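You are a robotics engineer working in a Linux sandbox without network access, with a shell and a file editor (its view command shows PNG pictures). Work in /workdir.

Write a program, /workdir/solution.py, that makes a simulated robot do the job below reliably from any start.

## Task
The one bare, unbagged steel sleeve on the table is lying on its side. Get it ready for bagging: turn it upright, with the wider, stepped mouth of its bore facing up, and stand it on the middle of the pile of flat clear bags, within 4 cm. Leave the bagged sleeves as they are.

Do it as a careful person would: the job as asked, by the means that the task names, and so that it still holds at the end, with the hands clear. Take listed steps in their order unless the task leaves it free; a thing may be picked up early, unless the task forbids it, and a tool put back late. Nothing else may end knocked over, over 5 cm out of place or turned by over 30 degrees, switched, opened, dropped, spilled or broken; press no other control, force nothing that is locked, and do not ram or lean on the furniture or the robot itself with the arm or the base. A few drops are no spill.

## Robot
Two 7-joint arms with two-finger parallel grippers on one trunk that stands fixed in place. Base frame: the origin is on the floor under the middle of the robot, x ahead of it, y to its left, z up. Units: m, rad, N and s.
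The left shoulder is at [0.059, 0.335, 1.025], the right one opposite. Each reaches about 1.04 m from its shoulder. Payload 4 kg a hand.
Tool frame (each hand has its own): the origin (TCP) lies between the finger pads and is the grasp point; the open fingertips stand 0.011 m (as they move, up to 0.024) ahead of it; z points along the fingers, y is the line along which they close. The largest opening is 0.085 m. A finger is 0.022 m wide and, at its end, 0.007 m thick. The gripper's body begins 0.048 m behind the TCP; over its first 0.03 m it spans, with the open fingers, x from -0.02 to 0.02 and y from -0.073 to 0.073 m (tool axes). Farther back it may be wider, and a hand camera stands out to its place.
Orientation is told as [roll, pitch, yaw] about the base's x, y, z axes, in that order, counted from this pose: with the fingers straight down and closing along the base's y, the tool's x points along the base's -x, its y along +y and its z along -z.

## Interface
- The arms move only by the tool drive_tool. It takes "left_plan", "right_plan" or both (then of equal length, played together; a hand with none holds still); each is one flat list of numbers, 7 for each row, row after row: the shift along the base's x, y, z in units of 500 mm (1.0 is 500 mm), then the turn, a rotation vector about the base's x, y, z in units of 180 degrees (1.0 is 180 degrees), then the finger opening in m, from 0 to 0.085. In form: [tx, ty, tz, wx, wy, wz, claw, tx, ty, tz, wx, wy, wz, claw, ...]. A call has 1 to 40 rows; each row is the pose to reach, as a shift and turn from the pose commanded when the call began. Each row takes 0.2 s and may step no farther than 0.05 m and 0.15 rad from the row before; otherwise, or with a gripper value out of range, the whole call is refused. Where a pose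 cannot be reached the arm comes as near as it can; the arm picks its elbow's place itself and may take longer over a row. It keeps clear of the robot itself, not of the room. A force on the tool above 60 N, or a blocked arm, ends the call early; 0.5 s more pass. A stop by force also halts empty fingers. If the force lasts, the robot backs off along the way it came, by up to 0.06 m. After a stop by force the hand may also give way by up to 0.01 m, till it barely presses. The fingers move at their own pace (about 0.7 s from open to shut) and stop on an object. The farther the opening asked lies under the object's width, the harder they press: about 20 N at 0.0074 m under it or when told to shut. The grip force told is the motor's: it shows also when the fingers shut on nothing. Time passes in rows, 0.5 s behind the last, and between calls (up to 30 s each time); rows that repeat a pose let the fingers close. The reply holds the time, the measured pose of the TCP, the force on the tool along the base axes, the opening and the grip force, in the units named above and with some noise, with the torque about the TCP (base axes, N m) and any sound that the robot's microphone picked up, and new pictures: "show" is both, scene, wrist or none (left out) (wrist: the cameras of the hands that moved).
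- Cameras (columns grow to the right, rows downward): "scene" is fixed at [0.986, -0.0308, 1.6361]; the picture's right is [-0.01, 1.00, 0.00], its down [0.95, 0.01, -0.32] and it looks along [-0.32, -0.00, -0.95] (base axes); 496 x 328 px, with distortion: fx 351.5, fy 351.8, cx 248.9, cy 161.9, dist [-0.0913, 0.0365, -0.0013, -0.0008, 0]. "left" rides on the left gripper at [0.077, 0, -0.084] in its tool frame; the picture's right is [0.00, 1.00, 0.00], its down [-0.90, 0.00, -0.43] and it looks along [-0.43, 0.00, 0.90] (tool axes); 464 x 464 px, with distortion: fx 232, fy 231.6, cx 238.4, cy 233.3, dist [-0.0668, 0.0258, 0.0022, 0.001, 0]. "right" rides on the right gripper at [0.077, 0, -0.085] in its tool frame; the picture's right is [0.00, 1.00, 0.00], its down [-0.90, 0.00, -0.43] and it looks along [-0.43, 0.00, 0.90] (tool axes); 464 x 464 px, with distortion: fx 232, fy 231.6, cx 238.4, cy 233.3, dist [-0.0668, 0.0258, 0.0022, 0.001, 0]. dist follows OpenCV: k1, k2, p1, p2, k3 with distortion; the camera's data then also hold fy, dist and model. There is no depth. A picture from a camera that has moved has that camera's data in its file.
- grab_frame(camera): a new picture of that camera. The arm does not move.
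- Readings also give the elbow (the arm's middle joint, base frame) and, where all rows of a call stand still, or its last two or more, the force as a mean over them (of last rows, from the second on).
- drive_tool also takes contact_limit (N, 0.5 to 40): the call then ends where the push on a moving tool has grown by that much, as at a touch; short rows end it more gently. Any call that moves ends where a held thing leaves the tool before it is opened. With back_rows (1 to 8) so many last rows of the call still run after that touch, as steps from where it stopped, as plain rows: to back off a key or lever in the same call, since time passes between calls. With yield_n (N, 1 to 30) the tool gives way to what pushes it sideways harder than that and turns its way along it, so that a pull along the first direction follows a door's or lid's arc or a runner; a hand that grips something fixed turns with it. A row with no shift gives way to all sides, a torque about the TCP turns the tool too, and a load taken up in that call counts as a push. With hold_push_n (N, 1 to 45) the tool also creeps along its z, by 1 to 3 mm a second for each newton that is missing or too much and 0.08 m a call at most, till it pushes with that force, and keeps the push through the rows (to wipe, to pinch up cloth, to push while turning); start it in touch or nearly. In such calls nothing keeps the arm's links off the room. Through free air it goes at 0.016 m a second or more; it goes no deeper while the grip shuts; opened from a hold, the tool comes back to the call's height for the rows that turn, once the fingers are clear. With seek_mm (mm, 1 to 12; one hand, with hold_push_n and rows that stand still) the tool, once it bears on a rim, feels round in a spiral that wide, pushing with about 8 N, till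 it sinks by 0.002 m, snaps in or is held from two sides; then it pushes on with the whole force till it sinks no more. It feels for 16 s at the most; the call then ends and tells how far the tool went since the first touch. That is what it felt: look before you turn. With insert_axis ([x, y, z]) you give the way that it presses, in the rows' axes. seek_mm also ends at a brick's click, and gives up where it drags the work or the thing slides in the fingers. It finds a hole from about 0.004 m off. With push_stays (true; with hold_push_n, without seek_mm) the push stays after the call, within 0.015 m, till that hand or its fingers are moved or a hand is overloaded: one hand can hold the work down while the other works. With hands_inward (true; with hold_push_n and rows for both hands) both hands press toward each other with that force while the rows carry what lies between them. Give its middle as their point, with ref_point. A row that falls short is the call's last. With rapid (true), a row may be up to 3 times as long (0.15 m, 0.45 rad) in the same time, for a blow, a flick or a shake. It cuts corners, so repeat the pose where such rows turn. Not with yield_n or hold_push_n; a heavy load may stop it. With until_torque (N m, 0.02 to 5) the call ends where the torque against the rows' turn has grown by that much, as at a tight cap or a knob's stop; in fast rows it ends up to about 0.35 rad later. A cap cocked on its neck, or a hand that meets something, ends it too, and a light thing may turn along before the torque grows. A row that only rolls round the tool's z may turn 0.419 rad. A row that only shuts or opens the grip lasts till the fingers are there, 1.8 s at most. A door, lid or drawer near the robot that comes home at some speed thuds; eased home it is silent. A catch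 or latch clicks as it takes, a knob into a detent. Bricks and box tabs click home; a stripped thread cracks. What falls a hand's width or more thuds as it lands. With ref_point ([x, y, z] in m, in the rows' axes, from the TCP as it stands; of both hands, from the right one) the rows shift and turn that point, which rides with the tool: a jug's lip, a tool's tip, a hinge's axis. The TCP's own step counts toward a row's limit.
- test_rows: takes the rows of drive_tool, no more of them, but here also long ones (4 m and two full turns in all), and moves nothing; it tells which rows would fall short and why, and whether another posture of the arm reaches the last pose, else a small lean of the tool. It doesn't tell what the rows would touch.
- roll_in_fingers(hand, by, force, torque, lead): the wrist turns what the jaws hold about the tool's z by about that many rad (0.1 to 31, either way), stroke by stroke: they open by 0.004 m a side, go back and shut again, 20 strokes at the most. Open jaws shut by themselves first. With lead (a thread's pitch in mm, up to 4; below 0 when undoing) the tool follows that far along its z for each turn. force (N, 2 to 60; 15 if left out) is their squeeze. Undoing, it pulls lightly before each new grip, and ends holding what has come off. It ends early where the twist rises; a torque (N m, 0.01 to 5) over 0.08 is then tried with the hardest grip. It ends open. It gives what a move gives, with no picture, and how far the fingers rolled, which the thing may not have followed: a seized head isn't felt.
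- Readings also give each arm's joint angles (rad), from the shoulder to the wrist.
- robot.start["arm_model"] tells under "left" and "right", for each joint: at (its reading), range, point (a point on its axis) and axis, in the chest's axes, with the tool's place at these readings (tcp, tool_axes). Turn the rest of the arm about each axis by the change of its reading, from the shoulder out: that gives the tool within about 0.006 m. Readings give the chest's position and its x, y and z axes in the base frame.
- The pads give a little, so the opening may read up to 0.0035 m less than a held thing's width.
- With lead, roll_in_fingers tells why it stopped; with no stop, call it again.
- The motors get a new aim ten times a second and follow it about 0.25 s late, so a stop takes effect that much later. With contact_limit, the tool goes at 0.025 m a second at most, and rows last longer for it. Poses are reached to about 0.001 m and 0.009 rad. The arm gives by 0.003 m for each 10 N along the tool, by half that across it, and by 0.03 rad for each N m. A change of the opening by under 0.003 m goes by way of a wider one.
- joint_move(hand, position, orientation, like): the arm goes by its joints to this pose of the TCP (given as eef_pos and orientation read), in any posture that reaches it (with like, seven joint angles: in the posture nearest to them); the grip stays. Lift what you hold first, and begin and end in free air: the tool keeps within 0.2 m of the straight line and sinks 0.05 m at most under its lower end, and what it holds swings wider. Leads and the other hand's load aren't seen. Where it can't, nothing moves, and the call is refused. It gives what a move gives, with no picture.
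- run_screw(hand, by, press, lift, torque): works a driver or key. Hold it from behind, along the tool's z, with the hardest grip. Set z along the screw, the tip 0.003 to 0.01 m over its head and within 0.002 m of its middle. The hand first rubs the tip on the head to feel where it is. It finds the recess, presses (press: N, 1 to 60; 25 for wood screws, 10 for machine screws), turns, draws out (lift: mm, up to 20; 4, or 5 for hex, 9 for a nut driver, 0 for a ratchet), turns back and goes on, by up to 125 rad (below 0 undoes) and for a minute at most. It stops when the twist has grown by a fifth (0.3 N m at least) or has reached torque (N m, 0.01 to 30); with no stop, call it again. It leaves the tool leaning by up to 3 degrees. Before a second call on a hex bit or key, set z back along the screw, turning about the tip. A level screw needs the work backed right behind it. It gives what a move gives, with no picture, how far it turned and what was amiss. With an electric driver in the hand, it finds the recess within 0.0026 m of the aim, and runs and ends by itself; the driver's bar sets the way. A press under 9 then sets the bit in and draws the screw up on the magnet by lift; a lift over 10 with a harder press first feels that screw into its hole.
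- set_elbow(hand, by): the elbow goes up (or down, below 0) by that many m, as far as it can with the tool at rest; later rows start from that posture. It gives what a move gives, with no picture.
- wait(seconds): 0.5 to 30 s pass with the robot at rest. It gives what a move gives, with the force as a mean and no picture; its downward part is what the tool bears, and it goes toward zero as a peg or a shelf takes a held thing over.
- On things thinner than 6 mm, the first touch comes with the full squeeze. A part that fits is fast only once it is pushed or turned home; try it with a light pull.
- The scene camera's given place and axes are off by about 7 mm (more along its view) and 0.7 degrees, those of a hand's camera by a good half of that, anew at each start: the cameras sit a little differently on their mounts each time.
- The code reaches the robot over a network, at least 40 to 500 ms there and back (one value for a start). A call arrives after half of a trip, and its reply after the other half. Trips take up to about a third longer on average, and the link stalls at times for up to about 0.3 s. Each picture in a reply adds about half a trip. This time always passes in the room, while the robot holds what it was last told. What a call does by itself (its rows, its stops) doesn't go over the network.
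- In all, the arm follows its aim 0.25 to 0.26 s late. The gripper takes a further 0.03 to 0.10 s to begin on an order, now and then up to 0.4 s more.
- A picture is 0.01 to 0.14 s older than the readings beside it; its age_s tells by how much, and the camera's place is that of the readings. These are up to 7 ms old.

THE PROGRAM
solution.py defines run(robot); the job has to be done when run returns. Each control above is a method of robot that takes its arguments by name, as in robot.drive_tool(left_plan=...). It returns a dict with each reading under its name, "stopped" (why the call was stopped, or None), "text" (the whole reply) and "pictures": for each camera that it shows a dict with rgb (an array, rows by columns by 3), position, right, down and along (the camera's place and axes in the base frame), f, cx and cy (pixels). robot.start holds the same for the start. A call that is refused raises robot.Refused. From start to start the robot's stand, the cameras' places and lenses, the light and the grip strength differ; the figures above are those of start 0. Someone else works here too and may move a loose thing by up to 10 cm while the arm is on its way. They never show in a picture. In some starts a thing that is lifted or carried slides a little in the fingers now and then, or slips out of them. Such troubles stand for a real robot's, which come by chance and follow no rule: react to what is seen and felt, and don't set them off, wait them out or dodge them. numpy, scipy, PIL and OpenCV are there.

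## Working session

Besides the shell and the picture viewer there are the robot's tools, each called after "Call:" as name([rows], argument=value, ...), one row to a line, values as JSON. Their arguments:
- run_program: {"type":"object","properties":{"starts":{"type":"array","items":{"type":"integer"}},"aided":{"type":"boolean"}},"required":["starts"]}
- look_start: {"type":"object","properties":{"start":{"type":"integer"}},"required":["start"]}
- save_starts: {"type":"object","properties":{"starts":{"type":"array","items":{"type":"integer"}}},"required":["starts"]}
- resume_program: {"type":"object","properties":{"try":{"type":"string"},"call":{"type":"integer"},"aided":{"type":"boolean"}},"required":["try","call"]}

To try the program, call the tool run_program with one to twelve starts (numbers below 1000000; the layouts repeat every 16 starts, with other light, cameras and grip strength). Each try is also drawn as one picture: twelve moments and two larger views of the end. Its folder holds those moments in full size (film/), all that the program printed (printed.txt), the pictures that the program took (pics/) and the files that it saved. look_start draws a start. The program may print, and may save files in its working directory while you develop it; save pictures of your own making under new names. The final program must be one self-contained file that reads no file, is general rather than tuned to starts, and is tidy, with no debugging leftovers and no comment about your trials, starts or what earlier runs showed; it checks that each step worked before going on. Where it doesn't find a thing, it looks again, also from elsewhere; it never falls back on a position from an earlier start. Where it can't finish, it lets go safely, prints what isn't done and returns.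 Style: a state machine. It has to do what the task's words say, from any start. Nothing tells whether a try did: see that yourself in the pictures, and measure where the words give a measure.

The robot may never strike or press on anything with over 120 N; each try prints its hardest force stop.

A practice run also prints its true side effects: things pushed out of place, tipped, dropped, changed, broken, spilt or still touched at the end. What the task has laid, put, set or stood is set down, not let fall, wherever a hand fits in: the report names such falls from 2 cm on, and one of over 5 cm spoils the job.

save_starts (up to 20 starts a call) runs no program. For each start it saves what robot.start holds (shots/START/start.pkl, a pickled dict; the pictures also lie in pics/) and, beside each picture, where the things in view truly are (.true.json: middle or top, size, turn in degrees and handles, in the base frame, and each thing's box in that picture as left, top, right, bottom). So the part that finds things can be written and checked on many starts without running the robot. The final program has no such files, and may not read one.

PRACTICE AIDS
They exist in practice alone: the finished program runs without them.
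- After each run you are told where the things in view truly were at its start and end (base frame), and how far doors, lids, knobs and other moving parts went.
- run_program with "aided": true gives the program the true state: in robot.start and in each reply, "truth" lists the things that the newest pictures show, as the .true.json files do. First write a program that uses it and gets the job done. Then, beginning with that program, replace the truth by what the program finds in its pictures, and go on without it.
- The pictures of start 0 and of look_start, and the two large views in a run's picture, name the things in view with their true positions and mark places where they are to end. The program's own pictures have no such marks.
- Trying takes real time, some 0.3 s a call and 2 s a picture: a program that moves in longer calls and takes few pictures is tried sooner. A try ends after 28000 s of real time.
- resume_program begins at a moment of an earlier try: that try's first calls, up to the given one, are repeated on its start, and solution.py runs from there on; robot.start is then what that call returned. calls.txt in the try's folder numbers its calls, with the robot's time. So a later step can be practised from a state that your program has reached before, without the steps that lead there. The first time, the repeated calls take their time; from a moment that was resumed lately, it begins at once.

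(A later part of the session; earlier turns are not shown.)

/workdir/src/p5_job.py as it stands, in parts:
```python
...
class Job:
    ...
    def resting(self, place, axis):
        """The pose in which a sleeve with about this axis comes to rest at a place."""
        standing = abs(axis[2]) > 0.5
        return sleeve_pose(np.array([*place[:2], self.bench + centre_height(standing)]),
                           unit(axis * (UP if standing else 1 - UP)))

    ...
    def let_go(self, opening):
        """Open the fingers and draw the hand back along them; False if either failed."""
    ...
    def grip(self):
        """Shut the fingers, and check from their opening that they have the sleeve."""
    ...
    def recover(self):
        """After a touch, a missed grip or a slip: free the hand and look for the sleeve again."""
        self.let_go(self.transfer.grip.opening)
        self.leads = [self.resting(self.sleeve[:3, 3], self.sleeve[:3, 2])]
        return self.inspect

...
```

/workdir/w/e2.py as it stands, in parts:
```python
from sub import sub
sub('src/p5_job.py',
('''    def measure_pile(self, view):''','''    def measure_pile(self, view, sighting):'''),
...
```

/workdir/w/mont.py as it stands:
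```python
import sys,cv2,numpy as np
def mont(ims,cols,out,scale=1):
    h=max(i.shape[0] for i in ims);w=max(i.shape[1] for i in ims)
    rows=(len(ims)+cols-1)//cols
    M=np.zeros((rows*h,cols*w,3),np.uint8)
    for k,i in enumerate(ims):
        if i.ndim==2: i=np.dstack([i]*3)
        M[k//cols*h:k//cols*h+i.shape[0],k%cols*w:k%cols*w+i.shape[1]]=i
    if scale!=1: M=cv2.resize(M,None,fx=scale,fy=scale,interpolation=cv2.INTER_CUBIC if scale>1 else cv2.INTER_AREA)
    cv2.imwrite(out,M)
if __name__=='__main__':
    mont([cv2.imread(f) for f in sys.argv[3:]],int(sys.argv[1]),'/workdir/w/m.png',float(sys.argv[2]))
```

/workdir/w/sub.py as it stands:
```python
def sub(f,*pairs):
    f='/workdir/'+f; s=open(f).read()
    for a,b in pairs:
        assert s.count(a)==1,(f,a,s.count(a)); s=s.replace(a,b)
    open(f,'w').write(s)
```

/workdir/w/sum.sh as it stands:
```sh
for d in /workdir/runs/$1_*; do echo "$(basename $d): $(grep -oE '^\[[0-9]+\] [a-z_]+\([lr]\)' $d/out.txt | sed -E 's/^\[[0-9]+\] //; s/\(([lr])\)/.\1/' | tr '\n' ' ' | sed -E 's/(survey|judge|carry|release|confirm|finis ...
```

Call:
run_program(starts=[127,128,129,130,131,132,133,134,135,136,137,138])

```text
start 127: the program ran to its end; ended at 104 s after 43 calls; force stops 0; side effects: none; picture: runs/021_start127/film.png
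truly, at the start (base frame, m): bare steel sleeve middle [0.818, 0.009, 0.802], turned -103.0 degrees; pile of clear bags top [0.822, 0.038, 0.768], turned -96.0 degrees; bagged steel sleeve middle [0.796, 0.394, 0.804], turned -160.0 degrees; bagged steel sleeve middle [0.784, 0.429, 0.804], turned 20.0 degrees; bagged steel sleeve middle [0.809, 0.36, 0.804], turned -128.0 degrees; bagged steel sleeve middle [0.771, 0.463, 0.804], turned 52.0 degrees; bagged steel sleeve middle [0.822, 0.326, 0.804], turned -160.0 degrees; bagged steel sleeve middle [0.758, 0.497, 0.804], turned -160.0 degrees; bagged steel sleeve middle [0.834, 0.291, 0.804], turned -160.0 degrees; bagged steel sleeve middle [0.863, 0.419, 0.804], turned 20.0 degrees; bagged steel sleeve middle [0.85, 0.454, 0.804], turned 20.0 degrees; bagged steel sleeve middle [0.876, 0.385, 0.804], turned 20.0 degrees; bagged steel sleeve middle [0.837, 0.488, 0.804], turned -160.0 degrees; bagged steel sleeve middle [0.888, 0.351, 0.804], turned -160.0 degrees; bagged steel sleeve middle [0.825, 0.522, 0.804], turned 20.0 degrees; bagged steel sleeve middle [0.901, 0.316, 0.804], turned 20.0 degrees
truly, at the end (base frame, m): bare steel sleeve middle [0.818, 0.032, 0.786], turned 144.0 degrees; pile of clear bags top [0.822, 0.038, 0.768], turned -96.0 degrees; counter's clear key middle [0.703, -0.478, 0.794], slid to -0.0 (shut 0.0, open 0.002); counter's plus key middle [0.703, -0.512, 0.794], slid to -0.0 (shut 0.0, open 0.002); piece counter middle [0.725, -0.495, 0.779], turned -90.0 degrees; bagged steel sleeve middle [0.771, 0.463, 0.804], turned 52.0 degrees; bagged steel sleeve middle [0.784, 0.429, 0.804], turned 20.0 degrees; bagged steel sleeve middle [0.758, 0.497, 0.804], turned -160.0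 degrees; bagged steel sleeve middle [0.796, 0.394, 0.804], turned -160.0 degrees; bagged steel sleeve middle [0.809, 0.36, 0.804], turned -128.0 degrees; bagged steel sleeve middle [0.822, 0.326, 0.804], turned -160.0 degrees
truly, parts that move: counter's clear key slides from 0 (shut) to 2 (open) mm: -0 at the start, -0 to -0 on the way, -0 at the end; counter's plus key slides from 0 (shut) to 2 (open) mm: -0 at the start, -0 to -0 on the way, -0 at the end

start 128: the program ran to its end; ended at 89 s after 33 calls; force stops 0; side effects: none; picture: runs/021_start128/film.png
truly, at the start (base frame, m): bare steel sleeve middle [0.868, 0.009, 0.802], turned -103.0 degrees; pile of clear bags top [0.872, 0.038, 0.768], turned -96.0 degrees; counter's clear key middle [0.753, -0.478, 0.794], slid to -0.0 (shut 0.0, open 0.002)
truly, at the end (base frame, m): bare steel sleeve middle [0.87, 0.031, 0.786], turned 141.0 degrees; pile of clear bags top [0.872, 0.038, 0.768], turned -96.0 degrees; counter's clear key middle [0.753, -0.478, 0.794], slid to -0.0 (shut 0.0, open 0.002); counter's plus key middle [0.753, -0.512, 0.794], slid to -0.0 (shut 0.0, open 0.002); piece counter middle [0.775, -0.495, 0.779], turned -90.0 degrees
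truly, parts that move: counter's clear key slides from 0 (shut) to 2 (open) mm: -0 at the start, -0 to -0 on the way, -0 at the end; counter's plus key slides from 0 (shut) to 2 (open) mm: -0 at the start, -0 to -0 on the way, -0 at the end

start 129: the program ran to its end; ended at 93 s after 49 calls; force stops 0; side effects: none; picture: runs/021_start129/film.png
truly, at the start (base frame, m): bare steel sleeve middle [0.868, 0.059, 0.802], turned -103.0 degrees; pile of clear bags top [0.872, 0.088, 0.768], turned -96.0 degrees; bagged steel sleeve middle [0.859, 0.41, 0.804], turned -128.0 degrees; bagged steel sleeve middle [0.872, 0.376, 0.804], turned -160.0 degrees; bagged steel sleeve middle [0.846, 0.444, 0.804], turned -160.0 degrees; bagged steel sleeve middle [0.884, 0.341, 0.804], turned -160.0 degrees; bagged steel sleeve middle [0.834, 0.479, 0.804], turned 20.0 degrees; bagged steel sleeve middle [0.821, 0.513, 0.804], turned 52.0 degrees; counter's clear key middle [0.753, -0.428, 0.794], slid to -0.0 (shut 0.0, open 0.002); bagged steel sleeve middle [0.808, 0.547, 0.804], turned -160.0 degrees; bagged steel sleeve middle [0.891, 0.168, 0.785], turned -90.0 degrees; counter's plus key middle [0.753, -0.462, 0.794], slid to -0.0 (shut 0.0, open 0.002); piece counter middle [0.775, -0.445, 0.779], turned -90.0 degrees; bagged steel sleeve middle [0.925, 0.435, 0.804], turned 20.0 degrees; bagged steel sleeve middle [0.938, 0.401, 0.804], turned -160.0 degrees; bagged steel sleeve middle [0.913, 0.47, 0.804], turned 20.0 degrees
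truly, at the end (base frame, m): bare steel sleeve middle [0.861, 0.08, 0.786], turned 118.0 degrees; pile of clear bags top [0.872, 0.088, 0.768], turned -96.0 degrees; counter's clear key middle [0.753, -0.428, 0.794], slid to -0.0 (shut 0.0, open 0.002); counter's plus key middle [0.753, -0.462, 0.794], slid to -0.0 (shut 0.0, open 0.002); piece counter middle [0.775, -0.445, 0.779], turned -90.0 degrees
truly, parts that move: counter's clear key slides from 0 (shut) to 2 (open) mm: -0 at the start, -0 to -0 on the way, -0 at the end; counter's plus key slides from 0 (shut) to 2 (open) mm: -0 at the start, -0 to -0 on the way, -0 at the end

start 130: the program ran to its end; ended at 77 s after 29 calls; force stops 0; side effects: none; picture: runs/021_start130/film.png
truly, at the start (base frame, m): bare steel sleeve middle [0.818, 0.009, 0.802], turned -103.0 degrees; pile of clear bags top [0.822, 0.038, 0.768], turned -96.0 degrees; counter's clear key middle [0.703, -0.478, 0.794], slid to -0.0 (shut 0.0, open 0.002); counter's plus key middle [0.703, -0.512, 0.794], slid to -0.0 (shut 0.0, open 0.002); piece counter middle [0.725, -0.495, 0.779], turned -90.0 degrees; bagged steel sleeve middle [0.822, 0.326, 0.804], turned -160.0 degrees; bagged steel sleeve middle [0.809, 0.36, 0.804], turned -128.0 degrees; bagged steel sleeve middle [0.834, 0.291, 0.804], turned -160.0 degrees; bagged steel sleeve middle [0.796, 0.394, 0.804], turned -160.0 degrees; bagged steel sleeve middle [0.784, 0.429, 0.804], turned 20.0 degrees; bagged steel sleeve middle [0.841, 0.118, 0.785], turned -90.0 degrees; bagged steel sleeve middle [0.771, 0.463, 0.804], turned 52.0 degrees
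truly, at the end (base frame, m): bare steel sleeve middle [0.821, 0.032, 0.786], turned 147.0 degrees; pile of clear bags top [0.822, 0.038, 0.768], turned -96.0 degrees; counter's clear key middle [0.703, -0.478, 0.794], slid to -0.0 (shut 0.0, open 0.002); counter's plus key middle [0.703, -0.512, 0.794], slid to -0.0 (shut 0.0, open 0.002); piece counter middle [0.725, -0.495, 0.779], turned -90.0 degrees; bagged steel sleeve middle [0.771, 0.463, 0.804], turned 52.0 degrees; bagged steel sleeve middle [0.784, 0.429, 0.804], turned 20.0 degrees; bagged steel sleeve middle [0.758, 0.497, 0.804], turned -160.0 degrees; bagged steel sleeve middle [0.796, 0.394, 0.804], turned -160.0 degrees; bagged steel sleeve middle [0.809, 0.36, 0.804], turned -128.0 degrees; bagged steel sleeve middle [0.822, 0.326, 0.804], turned -160.0 degrees
truly, parts that move: counter's clear key slides from 0 (shut) to 2 (open) mm: -0 at the start, -0 to -0 on the way, -0 at the end; counter's plus key slides from 0 (shut) to 2 (open) mm: -0 at the start, -0 to -0 on the way, -0 at the end

start 131: the program ran to its end; ended at 92 s after 33 calls; force stops 0; side effects: none; picture: runs/021_start131/film.png
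truly, at the start (base frame, m): bare steel sleeve middle [0.868, 0.009, 0.802], turned -103.0 degrees; pile of clear bags top [0.872, 0.038, 0.768], turned -96.0 degrees; counter's clear key middle [0.753, -0.478, 0.794], slid to -0.0 (shut 0.0, open 0.002); bagged steel sleeve middle [0.859, 0.36, 0.804], turned -128.0 degrees; bagged steel sleeve middle [0.872, 0.326, 0.804], turned -160.0 degrees; bagged steel sleeve middle [0.846, 0.394, 0.804], turned -160.0 degrees; bagged steel sleeve middle [0.884, 0.291, 0.804], turned -160.0 degrees; bagged steel sleeve middle [0.834, 0.429, 0.804], turned 20.0 degrees; bagged steel sleeve middle [0.821, 0.463, 0.804], turned 52.0 degrees
truly, at the end (base frame, m): bare steel sleeve middle [0.867, 0.027, 0.786], turned 133.0 degrees; pile of clear bags top [0.872, 0.038, 0.768], turned -96.0 degrees; counter's clear key middle [0.753, -0.478, 0.794], slid to -0.0 (shut 0.0, open 0.002); counter's plus key middle [0.753, -0.512, 0.794], slid to -0.0 (shut 0.0, open 0.002); piece counter middle [0.775, -0.495, 0.779], turned -90.0 degrees
truly, parts that move: counter's clear key slides from 0 (shut) to 2 (open) mm: -0 at the start, -0 to -0 on the way, -0 at the end; counter's plus key slides from 0 (shut) to 2 (open) mm: -0 at the start, -0 to -0 on the way, -0 at the end

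start 132: the program ran to its end; ended at 113 s after 52 calls; force stops 0; side effects: none; picture: runs/021_start132/film.png
truly, at the start (base frame, m): bare steel sleeve middle [0.868, 0.059, 0.802], turned -103.0 degrees; bagged steel sleeve middle [0.859, 0.41, 0.804], turned -128.0 degrees; bagged steel sleeve middle [0.872, 0.376, 0.804], turned -160.0 degrees; bagged steel sleeve middle [0.846, 0.444, 0.804], turned -160.0 degrees; bagged steel sleeve middle [0.885, 0.341, 0.804], turned -160.0 degrees; bagged steel sleeve middle [0.834, 0.479, 0.804], turned 20.0 degrees; bagged steel sleeve middle [0.821, 0.513, 0.804], turned 52.0 degrees; bagged steel sleeve middle [0.808, 0.547, 0.804], turned -160.0 degrees; counter's clear key middle [0.753, -0.428, 0.794], slid to -0.0 (shut 0.0, open 0.002); bagged steel sleeve middle [0.891, 0.168, 0.785], turned -90.0 degrees; counter's plus key middle [0.753, -0.462, 0.794], slid to -0.0 (shut 0.0, open 0.002); flat clear bag middle [0.873, 0.089, 0.766]; piece counter middle [0.775, -0.445, 0.779], turned -90.0 degrees; bagged steel sleeve middle [0.926, 0.435, 0.804], turned 20.0 degrees; bagged steel sleeve middle [0.938, 0.401, 0.804], turned -160.0 degrees; flat clear bag middle [0.87, 0.067, 0.768]
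truly, at the end (base frame, m): bare steel sleeve middle [0.861, 0.079, 0.786], turned 118.0 degrees; pile of clear bags top [0.872, 0.088, 0.768], turned -96.0 degrees; counter's clear key middle [0.753, -0.428, 0.794], slid to -0.0 (shut 0.0, open 0.002); counter's plus key middle [0.753, -0.462, 0.794], slid to -0.0 (shut 0.0, open 0.002); piece counter middle [0.775, -0.445, 0.779], turned -90.0 degrees
truly, parts that move: counter's clear key slides from 0 (shut) to 2 (open) mm: -0 at the start, -0 to -0 on the way, -0 at the end; counter's plus key slides from 0 (shut) to 2 (open) mm: -0 at the start, -0 to -0 on the way, -0 at the end

start 133: the program ran to its end; ended at 76 s after 29 calls; force stops 0; side effects: none; picture: runs/021_start133/film.png
truly, at the start (base frame, m): bare steel sleeve middle [0.818, 0.009, 0.802], turned -103.0 degrees; pile of clear bags top [0.822, 0.038, 0.768], turned -96.0 degrees; counter's clear key middle [0.703, -0.478, 0.794], slid to -0.0 (shut 0.0, open 0.002); bagged steel sleeve middle [0.822, 0.326, 0.804], turned -160.0 degrees; bagged steel sleeve middle [0.834, 0.291, 0.804], turned -160.0 degrees; bagged steel sleeve middle [0.809, 0.36, 0.804], turned -128.0 degrees; bagged steel sleeve middle [0.796, 0.394, 0.804], turned -160.0 degrees; bagged steel sleeve middle [0.841, 0.118, 0.785], turned -90.0 degrees; counter's plus key middle [0.703, -0.512, 0.794], slid to -0.0 (shut 0.0, open 0.002); bagged steel sleeve middle [0.784, 0.429, 0.804], turned 20.0 degrees; piece counter middle [0.725, -0.495, 0.779], turned -90.0 degrees; bagged steel sleeve middle [0.771, 0.463, 0.804], turned 52.0 degrees; flat clear bag middle [0.823, 0.039, 0.766]; flat clear bag middle [0.82, 0.017,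 0.768]; flat clear bag middle [0.818, 0.006, 0.767]; bagged steel sleeve middle [0.758, 0.497, 0.804], turned -160.0 degrees
truly, at the end (base frame, m): bare steel sleeve middle [0.818, 0.033, 0.786], turned 141.0 degrees; pile of clear bags top [0.822, 0.038, 0.768], turned -96.0 degrees; counter's clear key middle [0.703, -0.478, 0.794], slid to -0.0 (shut 0.0, open 0.002); counter's plus key middle [0.703, -0.512, 0.794], slid to -0.0 (shut 0.0, open 0.002); piece counter middle [0.725, -0.495, 0.779], turned -90.0 degrees; bagged steel sleeve middle [0.771, 0.463, 0.804], turned 52.0 degrees; bagged steel sleeve middle [0.784, 0.429, 0.804], turned 20.0 degrees; bagged steel sleeve middle [0.758, 0.497, 0.804], turned -160.0 degrees; bagged steel sleeve middle [0.796, 0.394, 0.804], turned -160.0 degrees; bagged steel sleeve middle [0.809, 0.36, 0.804], turned -128.0 degrees; bagged steel sleeve middle [0.822, 0.326, 0.804], turned -160.0 degrees
truly, parts that move: counter's clear key slides from 0 (shut) to 2 (open) mm: -0 at the start, -0 to -0 on the way, -0 at the end; counter's plus key slides from 0 (shut) to 2 (open) mm: -0 at the start, -0 to -0 on the way, -0 at the end

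start 134: the program ran to its end; ended at 67 s after 27 calls; force stops 0; side effects: none; picture: runs/021_start134/film.png
truly, at the start (base frame, m): bare steel sleeve middle [0.868, 0.009, 0.802], turned -103.0 degrees; pile of clear bags top [0.872, 0.038, 0.768], turned -96.0 degrees; counter's clear key middle [0.753, -0.478, 0.794], slid to -0.0 (shut 0.0, open 0.002); counter's plus key middle [0.753, -0.512, 0.794], slid to -0.0 (shut 0.0, open 0.002); piece counter middle [0.775, -0.495, 0.779], turned -90.0 degrees; flat clear bag middle [0.868, 0.006, 0.767]; flat clear bag middle [0.87, 0.017, 0.768]; flat clear bag middle [0.873, 0.039, 0.766]
truly, at the end (base frame, m): bare steel sleeve middle [0.871, 0.032, 0.786], turned 144.0 degrees; pile of clear bags top [0.872, 0.038, 0.768], turned -96.0 degrees; counter's clear key middle [0.753, -0.478, 0.794], slid to -0.0 (shut 0.0, open 0.002); counter's plus key middle [0.753, -0.512, 0.794], slid to -0.0 (shut 0.0, open 0.002); piece counter middle [0.775, -0.495, 0.779], turned -90.0 degrees
truly, parts that move: counter's clear key slides from 0 (shut) to 2 (open) mm: -0 at the start, -0 to -0 on the way, -0 at the end; counter's plus key slides from 0 (shut) to 2 (open) mm: -0 at the start, -0 to -0 on the way, -0 at the end

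start 135: the program ran to its end; ended at 98 s after 48 calls; force stops 0; side effects: none; picture: runs/021_start135/film.png
truly, at the start (base frame, m): bare steel sleeve middle [0.868, 0.059, 0.802], turned -103.0 degrees; pile of clear bags top [0.872, 0.088, 0.768], turned -96.0 degrees; counter's clear key middle [0.753, -0.428, 0.794], slid to -0.0 (shut 0.0, open 0.002); counter's plus key middle [0.753, -0.462, 0.794], slid to -0.0 (shut 0.0, open 0.002); piece counter middle [0.775, -0.445, 0.779], turned -90.0 degrees
truly, at the end (base frame, m): bare steel sleeve middle [0.869, 0.08, 0.786], turned 40.0 degrees; pile of clear bags top [0.872, 0.088, 0.768], turned -96.0 degrees; counter's clear key middle [0.753, -0.428, 0.794], slid to -0.0 (shut 0.0, open 0.002); counter's plus key middle [0.753, -0.462, 0.794], slid to -0.0 (shut 0.0, open 0.002); piece counter middle [0.775, -0.445, 0.779], turned -90.0 degrees
truly, parts that move: counter's clear key slides from 0 (shut) to 2 (open) mm: -0 at the start, -0 to -0 on the way, -0 at the end; counter's plus key slides from 0 (shut) to 2 (open) mm: -0 at the start, -0 to -0 on the way, -0 at the end

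start 136: the program ran to its end; ended at 72 s after 29 calls; force stops 0; side effects: none; picture: runs/021_start136/film.png
truly, at the start (base frame, m): bare steel sleeve middle [0.818, 0.009, 0.802], turned -103.0 degrees; pile of clear bags top [0.822, 0.038, 0.768], turned -96.0 degrees; counter's clear key middle [0.703, -0.478, 0.794], slid to -0.0 (shut 0.0, open 0.002); counter's plus key middle [0.703, -0.512, 0.794], slid to -0.0 (shut 0.0, open 0.002); bagged steel sleeve middle [0.841, 0.118, 0.785], turned -90.0 degrees; piece counter middle [0.725, -0.495, 0.779], turned -90.0 degrees
truly, at the end (base frame, m): bare steel sleeve middle [0.816, 0.031, 0.786], turned 141.0 degrees; pile of clear bags top [0.822, 0.038, 0.768], turned -96.0 degrees; counter's clear key middle [0.703, -0.478, 0.794], slid to -0.0 (shut 0.0, open 0.002); counter's plus key middle [0.703, -0.512, 0.794], slid to -0.0 (shut 0.0, open 0.002); piece counter middle [0.725, -0.495, 0.779], turned -90.0 degrees
truly, parts that move: counter's clear key slides from 0 (shut) to 2 (open) mm: -0 at the start, -0 to -0 on the way, -0 at the end; counter's plus key slides from 0 (shut) to 2 (open) mm: -0 at the start, -0 to -0 on the way, -0 at the end

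start 137: the program ran to its end; ended at 76 s after 29 calls; force stops 0; side effects: none; picture: runs/021_start137/film.png
truly, at the start (base frame, m): bare steel sleeve middle [0.868, 0.009, 0.802], turned -103.0 degrees; pile of clear bags top [0.872, 0.038, 0.768], turned -96.0 degrees; bagged steel sleeve middle [0.872, 0.326, 0.804], turned -160.0 degrees; bagged steel sleeve middle [0.884, 0.291, 0.804], turned -160.0 degrees; bagged steel sleeve middle [0.891, 0.118, 0.785], turned -90.0 degrees; bagged steel sleeve middle [0.859, 0.36, 0.804], turned -128.0 degrees; bagged steel sleeve middle [0.846, 0.394, 0.804], turned -160.0 degrees; counter's clear key middle [0.753, -0.478, 0.794], slid to -0.0 (shut 0.0, open 0.002); flat clear bag middle [0.873, 0.039, 0.766]; flat clear bag middle [0.87, 0.017, 0.768]; bagged steel sleeve middle [0.834, 0.429, 0.804], turned 20.0 degrees; flat clear bag middle [0.868, 0.006, 0.767]
truly, at the end (base frame, m): bare steel sleeve middle [0.869, 0.029, 0.786], turned 148.0 degrees; pile of clear bags top [0.872, 0.038, 0.768], turned -96.0 degrees; counter's clear key middle [0.753, -0.478, 0.794], slid to -0.0 (shut 0.0, open 0.002); counter's plus key middle [0.753, -0.512, 0.794], slid to -0.0 (shut 0.0, open 0.002); piece counter middle [0.775, -0.495, 0.779], turned -90.0 degrees
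truly, parts that move: counter's clear key slides from 0 (shut) to 2 (open) mm: -0 at the start, -0 to -0 on the way, -0 at the end; counter's plus key slides from 0 (shut) to 2 (open) mm: -0 at the start, -0 to -0 on the way, -0 at the end

start 138: the program ran to its end; ended at 105 s after 51 calls; force stops 0; side effects: none; picture: runs/021_start138/film.png
truly, at the start (base frame, m): bare steel sleeve middle [0.868, 0.059, 0.802], turned -103.0 degrees; pile of clear bags top [0.872, 0.088, 0.768], turned -96.0 degrees; counter's clear key middle [0.753, -0.428, 0.794], slid to -0.0 (shut 0.0, open 0.002); counter's plus key middle [0.753, -0.462, 0.794], slid to -0.0 (shut 0.0, open 0.002); piece counter middle [0.775, -0.445, 0.779], turned -90.0 degrees; bagged steel sleeve middle [0.846, 0.444, 0.804], turned -160.0 degrees; bagged steel sleeve middle [0.859, 0.41, 0.804], turned -128.0 degrees; bagged steel sleeve middle [0.834, 0.479, 0.804], turned 20.0 degrees; bagged steel sleeve middle [0.872, 0.376, 0.804], turned -160.0 degrees; bagged steel sleeve middle [0.821, 0.513, 0.804], turned 52.0 degrees; bagged steel sleeve middle [0.884, 0.341, 0.804], turned -160.0 degrees; bagged steel sleeve middle [0.808, 0.547, 0.804], turned -160.0 degrees
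truly, at the end (base frame, m): bare steel sleeve middle [0.865, 0.072, 0.786], turned 117.0 degrees; pile of clear bags top [0.872, 0.088, 0.768], turned -96.0 degrees; counter's clear key middle [0.753, -0.428, 0.794], slid to -0.0 (shut 0.0, open 0.002); counter's plus key middle [0.753, -0.462, 0.794], slid to -0.0 (shut 0.0, open 0.002); piece counter middle [0.775, -0.445, 0.779], turned -90.0 degrees
truly, parts that move: counter's clear key slides from 0 (shut) to 2 (open) mm: -0 at the start, -0 to -0 on the way, -0 at the end; counter's plus key slides from 0 (shut) to 2 (open) mm: -0 at the start, -0 to -0 on the way, -0 at the end
```

```bash
cd /workdir; bash w/sum.sh 021; grep -h "judge(.)->plan" runs/021_*/out.txt | cut -c1-90; cut -c1-180 runs/021_start135/out.txt | grep -v cannot; python3 w/mont.py 4 0.7 $(for d in runs/021_*; do ls $d/pics/*_{left,right}.png|sort|tail -1; done)
```

```text
021_start127: survey inspect.r judge plan approach grip.r carry recover.r inspect.r judge plan approach grip.r carry carry carry set_down release judge confirm finish  cannot=0
021_start128: survey inspect.l judge plan approach grip.r carry carry carry set_down release judge inspect.r judge confirm finish  cannot=0
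021_start129: survey inspect.l judge plan approach grip.l carry carry carry set_down release judge confirm finish  cannot=15
021_start130: survey inspect.l judge plan approach grip.r carry carry carry set_down release judge confirm finish  cannot=0
021_start131: survey inspect.l judge plan approach grip.r carry carry carry set_down release judge inspect.r judge confirm finish  cannot=0
021_start132: survey inspect.l judge plan approach grip.l carry carry carry set_down release judge confirm finish  cannot=17
021_start133: survey inspect.l judge plan approach grip.r carry carry carry set_down release judge confirm finish  cannot=0
021_start134: survey inspect.r judge plan approach grip.r carry carry carry set_down release judge confirm finish  cannot=0
    held 0.82 3.4 0.  3.8 0.0
021_start135: survey inspect.l judge plan approach grip.l carry carry carry set_down release judge confirm finish  cannot=14
021_start136: survey inspect.l judge plan approach grip.r carry carry carry set_down release judge confirm finish  cannot=0
021_start137: survey inspect.l judge plan approach grip.r carry carry carry set_down release judge confirm finish  cannot=0
021_start138: survey inspect.l judge plan approach grip.l carry carry carry set_down release judge confirm finish  cannot=17
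[14] judge(r)->plan pile [0.817 0.031] 0.63 bench 0.7689 bagged 2 crates 2 
[47] judge(r)->plan pile [0.817 0.031] 0.63 bench 0.7686 bagged 2 crates 2 
[15] judge(l)->plan pile [0.87 0.03] 0.56 bench 0.7683 bagged 5 crates 3 
[14] judge(l)->plan pile [0.867 0.08 ] 0.62 bench 0.7678 bagged 3 crates 2 
[14] judge(l)->plan pile [0.819 0.03 ] 0.53 bench 0.7700 bagged 9 crates 4 
[16] judge(l)->plan pile [0.866 0.027] 0.64 bench 0.7672 bagged 3 crates 2 
[15] judge(l)->plan pile [0.866 0.078] 0.66 bench 0.7684 bagged 3 crates 2 
[15] judge(l)->plan pile [0.817 0.031] 0.61 bench 0.7711 bagged 2 crates 3 
[13] judge(r)->plan pile [0.87 0.03] 0.60 bench 0.7688 bagged 2 crates 2 
[15] judge(l)->plan pile [0.87 0.08] 0.61 bench 0.7678 bagged 2 crates 2 
[13] judge(l)->plan pile [0.815 0.03 ] 0.63 bench 0.7695 bagged 8 crates 1 
[15] judge(l)->plan pile [0.868 0.028] 0.64 bench 0.7677 bagged 4 crates 2 
[15] judge(l)->plan pile [0.864 0.078] 0.60 bench 0.7700 bagged 2 crates 2 
[0] survey(l)->inspect pile [0.868 0.081] 0.00 bench 0.7700 bagged 2 crates 2 lead [0.866 0.064 0.804] [-0.976  0.216  0.   ] 
[15] inspect(l)->judge [0.783 0.083 0.958] a/t/r [-15.  30.   0.] op 0.0854 F [-0.4, -0.1, 0.0] j3 -0.74 j7 2.36 
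    saw ('0.68 0.48 True True', array([0.868, 0.06 , 0.802]), array([-0.981,  0.192,  0.   ]))
[15] judge(l)->plan pile [0.87 0.08] 0.61 bench 0.7678 bagged 2 crates 2 
[15] plan(l)->approach cost 3.13 ax [ 0.64  0.   -0.77] pick [0.863 0.061 0.797] a/t/r [-11.  50.  11.] place [0.872 0.076 0.791] a/t/r [ -60.   40. -120.] roll -2.29 
    saw ('0.76 0.61 True True', array([0.869, 0.059, 0.802]), array([-0.975,  0.222,  0.   ]))
[66] approach(l)->grip pile [0.87 0.08] 0.61 bench 0.7678 bagged 2 crates 2 
[70] grip(l)->carry [0.865 0.061 0.803] a/t/r [-11.  50.  11.] op 0.0678 F [0.0, -0.5, -3.1] j3 0.12 j7 1.26 
    held 0.84 [ 0.3  0.  -1.8] 0.0
[74] carry(l)->carry [0.868 0.069 0.821] a/t/r [-33.  43. -54.] op 0.0678 F [0.1, -0.6, -3.7] j3 -0.74 j7 1.55 
    held 0.90 [ 1.2  0.1 -1.6] 0.0
[80] carry(l)->carry [0.872 0.076 0.799] a/t/r [ -60.   40. -120.] op 0.0678 F [-0.5, 0.7, -4.0] j3 -0.89 j7 0.97 
    held 0.89 [ 0.2  0.1 -0.9] 0.0
[80] carry(l)->set_down [0.872 0.076 0.799] a/t/r [ -60.   40. -120.] op 0.0678 F [-0.5, 0.7, -4.0] j3 -0.89 j7 0.97 
[83] set_down(l)->release [0.871 0.076 0.792] a/t/r [ -60.   40. -120.] op 0.0678 F [0.1, 0.5, -1.5] j3 -0.89 j7 0.98 stopped in row 10 (left hand): the force on the tool changed b
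[87] release(l)->judge  
    saw ('0.91 0.76 True True', array([0.869, 0.077, 0.779]), array([0., 0., 1.]))
[87] judge(l)->confirm pile [0.87 0.08] 0.61 bench 0.7678 bagged 3 crates 2 
[97] confirm(l)->finish  
Done: the sleeve stands on the middle of the pile, stepped mouth up.
[97] finish(l)->None  
```

View /workdir/w/m.png

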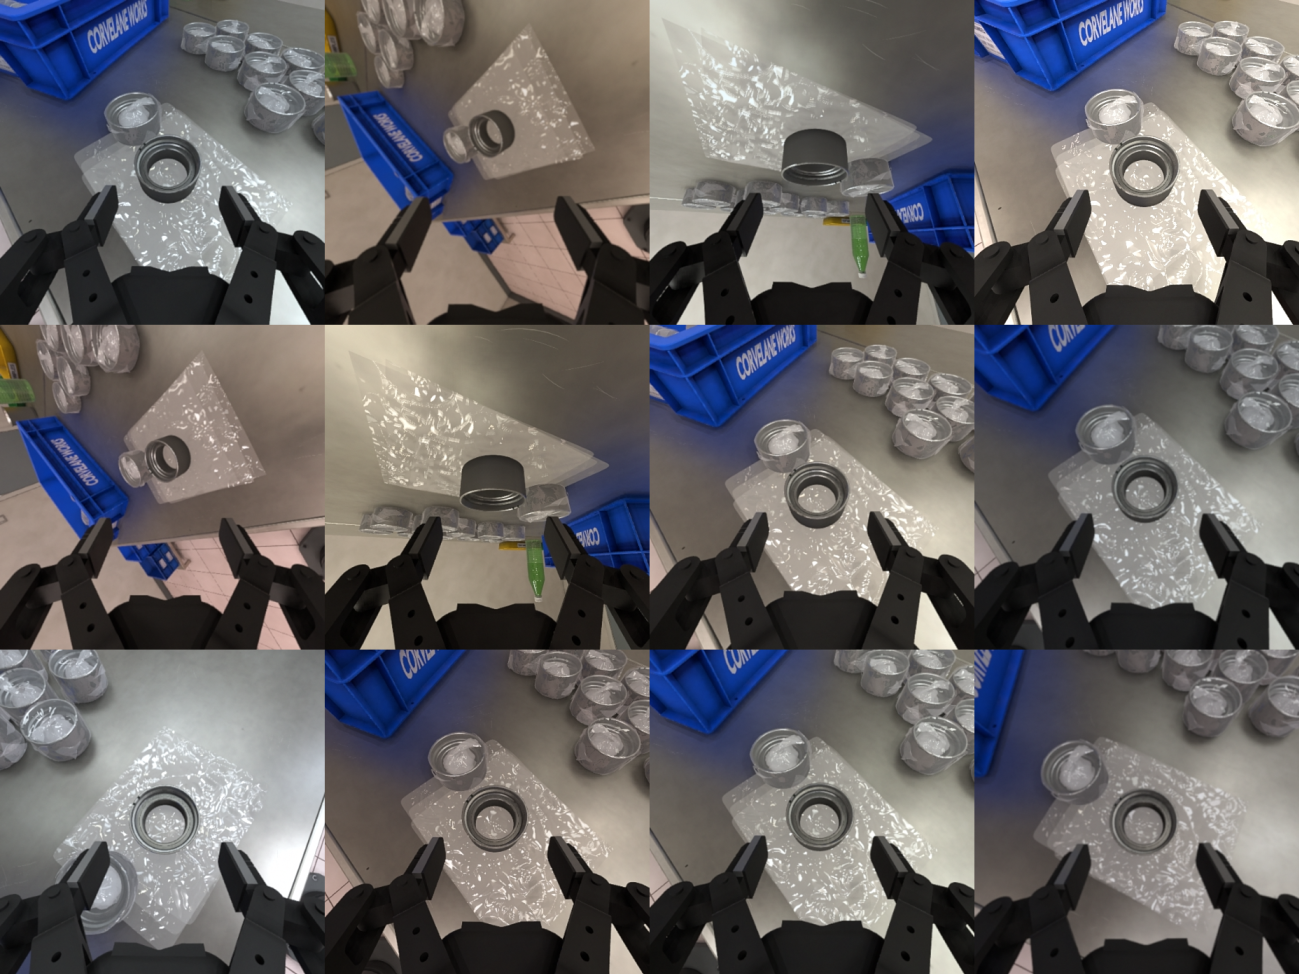

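```bash
cd /workdir; cut -c1-200 runs/021_start127/out.txt; cat runs/021_start127/calls.txt | cut -c1-160 | sed -n 10,24p; grep -A3 "release" runs/021_start128/out.txt | cut -c1-160
```

```text
[0] survey(l)->inspect pile [0.818 0.027] 0.00 bench 0.7700 bagged 1 crates 2 lead [0.813 0.011 0.804] [ 0.975 -0.224  0.   ] 
[14] inspect(r)->judge [0.734 0.011 0.948] a/t/r [-0. 30. 20.] op 0.0855 F [0.2, -0.1, -0.3] j3 -0.45 j7 1.84 
    saw ('0.80 0.54 True True', array([0.817, 0.009, 0.803]), array([-0.978,  0.209,  0.   ]))
[14] judge(r)->plan pile [0.817 0.031] 0.63 bench 0.7689 bagged 2 crates 2 
[14] plan(r)->approach cost 0.71 ax [ 0.82  0.   -0.57] pick [0.814 0.01  0.797] a/t/r [-12.  35.  12.] place [0.821 0.035 0.79 ] a/t/r [ 45.  55. 135.] roll 2.15 
    saw ('0.82 0.67 True True', array([0.817, 0.009, 0.803]), array([-0.973,  0.231,  0.   ]))
[32] approach(r)->grip pile [0.817 0.031] 0.63 bench 0.7687 bagged 2 crates 2 
[36] grip(r)->carry [0.814 0.011 0.804] a/t/r [-12.  35.  12.] op 0.0679 F [0.0, 0.8, -1.7] j3 -0.32 j7 1.94 
[36] carry(r)->recover [0.814 0.011 0.804] a/t/r [-12.  35.  12.] op 0.0679 F [0.0, 0.8, -1.7] j3 -0.32 j7 1.94 
[40] recover(r)->inspect [0.774 0.019 0.861] a/t/r [-12.  35.  12.] op 0.0852 F [0.4, -0.5, -0.8] j3 -0.32 j7 1.88 
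[47] inspect(r)->judge [0.707 0.069 0.91 ] a/t/r [-30.  50. 120.] op 0.0852 F [0.3, -0.6, -0.2] j3 0.10 j7 -0.10 
    saw ('0.82 0.54 True True', array([0.817, 0.011, 0.802]), array([-0.983,  0.186,  0.   ]))
[47] judge(r)->plan pile [0.817 0.031] 0.63 bench 0.7686 bagged 2 crates 2 
[47] plan(r)->approach cost 0.68 ax [ 0.82  0.   -0.57] pick [0.813 0.011 0.797] a/t/r [-11.  35.  11.] place [0.821 0.035 0.79 ] a/t/r [ 45.  55. 135.] roll 2.17 
    saw ('0.81 0.66 True True', array([0.817, 0.011, 0.803]), array([-0.976,  0.216,  0.   ]))
[70] approach(r)->grip pile [0.817 0.031] 0.63 bench 0.7686 bagged 2 crates 2 
[73] grip(r)->carry [0.814 0.01  0.802] a/t/r [-11.  35.  11.] op 0.0676 F [0.2, 0.0, -4.3] j3 -0.33 j7 1.96 
    held 0.84 [0.5 0.1 1.7] 0.0
[78] carry(r)->carry [0.817 0.024 0.824] a/t/r [22. 41. 73.] op 0.0676 F [-1.0, 0.0, -4.1] j3 -0.24 j7 0.88 
    held 0.83 [0.7 0.2 1.3] 0.0
[84] carry(r)->carry [0.822 0.034 0.798] a/t/r [ 45.  55. 135.] op 0.0676 F [-0.8, 0.2, -4.3] j3 -0.67 j7 0.47 
    held 0.80 [-1.   0.   2.9] 0.0
[84] carry(r)->set_down [0.822 0.034 0.798] a/t/r [ 45.  55. 135.] op 0.0676 F [-0.8, 0.2, -4.3] j3 -0.67 j7 0.47 
[87] set_down(r)->release [0.821 0.034 0.79 ] a/t/r [ 45.  55. 135.] op 0.0676 F [0.3, -0.7, -1.1] j3 -0.67 j7 0.47 stopped in row 11 (right hand): the force on the tool changed by as much as was aske
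[92] release(r)->judge  
    saw ('0.92 0.77 True True', array([0.818, 0.033, 0.783]), array([0., 0., 1.]))
[92] judge(r)->confirm pile [0.817 0.031] 0.63 bench 0.7686 bagged 2 crates 2 
[103] confirm(r)->finish  
Done: the sleeve stands on the middle of the pile, stepped mouth up.
[103] finish(r)->None  
10 24.2 s grab_frame
11 28.3 s drive_tool
12 32.4 s drive_tool
13 34.1 s drive_tool
14 35.6 s drive_tool
15 37.4 s drive_tool
16 39.9 s drive_tool
17 40.3 s test_rows
18 45.0 s drive_tool
19 47.0 s drive_tool
20 47.2 s grab_frame
21 52.9 s test_rows
22 53.1 s test_rows
23 55.0 s test_rows
24 59.7 s drive_tool
[60] set_down(r)->release [0.873 0.034 0.792] a/t/r [ 45.  45. 135.] op 0.0682 F [0.4, 0.8, -1.0] j3 -0.98 j7 0.25 stopped in row 10 (right hand): the force on 
[64] release(r)->judge  
    saw ('0.87 0.72 True False', array([0.869, 0.032, 0.783]), array([0., 0., 1.]))
[64] judge(r)->inspect pile [0.87 0.03] 0.56 bench 0.7683 bagged 5 crates 3 
[72] inspect(r)->judge [ 0.809 -0.065  0.921] a/t/r [  60.   40. -140.] op 0.0852 F [-0.2, -1.2, 0.4] j3 -0.86 j7 -0.96 
```

```bash
cd /workdir/w; cat > e3.py <<'EOF'
from sub import sub
sub('src/p5_job.py',
('''        self.let_go(self.transfer.grip.opening)
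        self.leads = [self.resting(''','''        print(f"Starting over: {self.trouble}.")
        self.let_go(self.transfer.grip.opening)
        self.leads = [self.resting('''))
EOF
python3 e3.py; cd ..; cat src/p[0-9]_*.py > solution.py; python3 -c "import ast;ast.parse(open('solution.py').read())"; grep -nE "open\(|pickle|truth|print\(|import " solution.py; grep -nE "#" solution.py | grep -viE "^[0-9]+:# -{10}" | cut -c1-170; sed -n '/def locate_pile/,/def overview/p;/def judge/,/def plan/p' solution.py
```

```text
8:import functools
9:import itertools
10:from collections import Counter, namedtuple
12:import cv2
13:import numpy as np
14:from scipy.spatial import ConvexHull
15:from scipy.spatial.transform import Rotation
782:                print(f"The robot refused a move: {refusal}")
1107:        print(f"Starting over: {self.trouble}.")
1122:        print("Done: the sleeve stands on the middle of the pile, stepped mouth up.")
1125:        print(f"Not done: the sleeve is not known to stand mouth up on the pile's middle; {self.trouble}.")
1128:                print("The hand keeps the sleeve, as there is nothing under it to set it on.")
17:# The work. Circles on the sleeve are (radius, height along its axis).
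25:BENCH_GUESS = 0.77          # its height until a hand camera has measured it
31:STAND_OFF = 0.07            # the hand comes in and leaves along its fingers by this much
32:CARRY_GAP = 0.007           # the sleeve is carried low, so that it cannot fall far and roll away
33:SQUEEZE = 0.009             # the fingers are told to shut by this much under the sleeve's width
34:LIFTING_REACH = 0.765       # a loaded hand lifts with ease while its middle is this near the shoulder
122:    boxes = [((-0.020, 0.020), (-0.040, 0.040), (-0.100, -0.048)),      # palm
123:             ((-0.036, 0.036), (-0.036, 0.036), (-0.200, -0.100)),      # wrist
124:             ((0.064, 0.092), (-0.015, 0.015), (-0.113, -0.086)),       # camera
125:             ((0.036, 0.082), (-0.047, 0.047), (-0.165, -0.137)),       # wrist sensor
126:             ((-0.053, -0.030), (-0.016, 0.016), (-0.118, -0.083))]     # connector
363:    # An odd count lets the reversed axes fall between the others.
448:    view.clear[:] = 1       # a held sleeve is in front of most of the hand
462:Obstacle = namedtuple("Obstacle", "sides height")           # an upright convex prism on the bench
463:Grip = namedtuple("Grip", "pose width opening")             # pose: the sleeve in the tool frame
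467:# Across the diameter, the fingers reach deep past a lying sleeve but stay short of a standing one's foot.
746:PLAIN_SLEEVE, PLAIN_OUTLINE, PLAIN_PILE = 0.56, 0.27, 0.42      # the least scores that are believed
758:        self.bench_heights = []                 # as measured by the sleeve's size in close views
761:        self.sleeve = None                      # its pose when last seen or held
762:        self.sleeve_from_afar = None            # its pose as the scene camera has it
763:        self.leads, self.used_eyes = [], []     # where to look next, and where from it was tried
765:        self.blocked = []                       # (arm, tool pose) that a carry failed to reach
766:        self.roll, self.stages = 0.0, []        # the carry's whole roll, and its (tool pose, roll) to come
767:        self.held = None                        # the sleeve in the tool frame while it is gripped
768:        self.placed_off_middle = None           # how far from the pile's middle it was meant to stand
785:    # What is known of the bench.
820:        if view.eye[2] > self.bench + 0.15:     # from lower down, glints on the film look like rims
884:    # Moves that several states share.
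948:    # The states.
    def locate_pile(self, view):
        """Search wherever the pile can be; True if it is somewhere else than was thought."""
        score, middle = find_pile(view, self.pile_area, self.bench)
        if score < PLAIN_PILE or (self.pile is not None and norm(middle - self.pile) < 0.035):
            return False
        self.pile, self.pile_score = middle, 0.0
        return True

    def measure_pile(self, view, sighting):
        """Measure the pile from close by or, where glare hides it, by way of the sleeve."""
        from_afar, self.sleeve_from_afar = self.sleeve_from_afar, None
        if not self.pile_is_sure():
            self.locate_pile(view)
        if self.pile is None:
            return
        score, middle = find_pile(view, area_around(self.pile, 0.025), self.bench)
        if score > max(self.pile_score, PLAIN_PILE):
            self.pile, self.pile_score = middle, score
        elif not self.pile_score and sighting is not None and from_afar is not None:
            error = (self.sleeve - from_afar)[:2, 3]
            self.pile = self.pile + error * (norm(error) < 0.025)
        if self.pile_is_sure():
            self.pile_area = area_around(self.pile, 0.13)

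    def pile_is_sure(self):
        """Whether a hand camera has seen the pile, or the sleeve on it."""
        if self.pile is None or self.sleeve is None:
            return self.pile_score > 0
        return self.pile_score > 0 or norm(self.sleeve[:2, 3] - self.pile) < norm(PILE_SIZE) / 2

    def overview(self):
    def judge(self):
        """See from where the hand is how the sleeve lies, and what is left to do."""
        view, _ = self.arm.look()
        sighting = self.observe(view, self.leads.pop(0))
        self.measure_pile(view, sighting)
        if sighting is None:
            self.trouble = "the bare sleeve was not found"
            return self.inspect
        if not self.pile_is_sure():
            self.trouble = "the pile of bags was not found"
            return self.inspect
        self.leads = [self.sleeve]
        if not sighting.mouth_known:
            self.trouble = "the stepped mouth could not be made out"
            return self.inspect
        self.used_eyes = self.used_eyes[-1:]
        return self.confirm if self.is_ready() else self.plan

    def plan(self):
```

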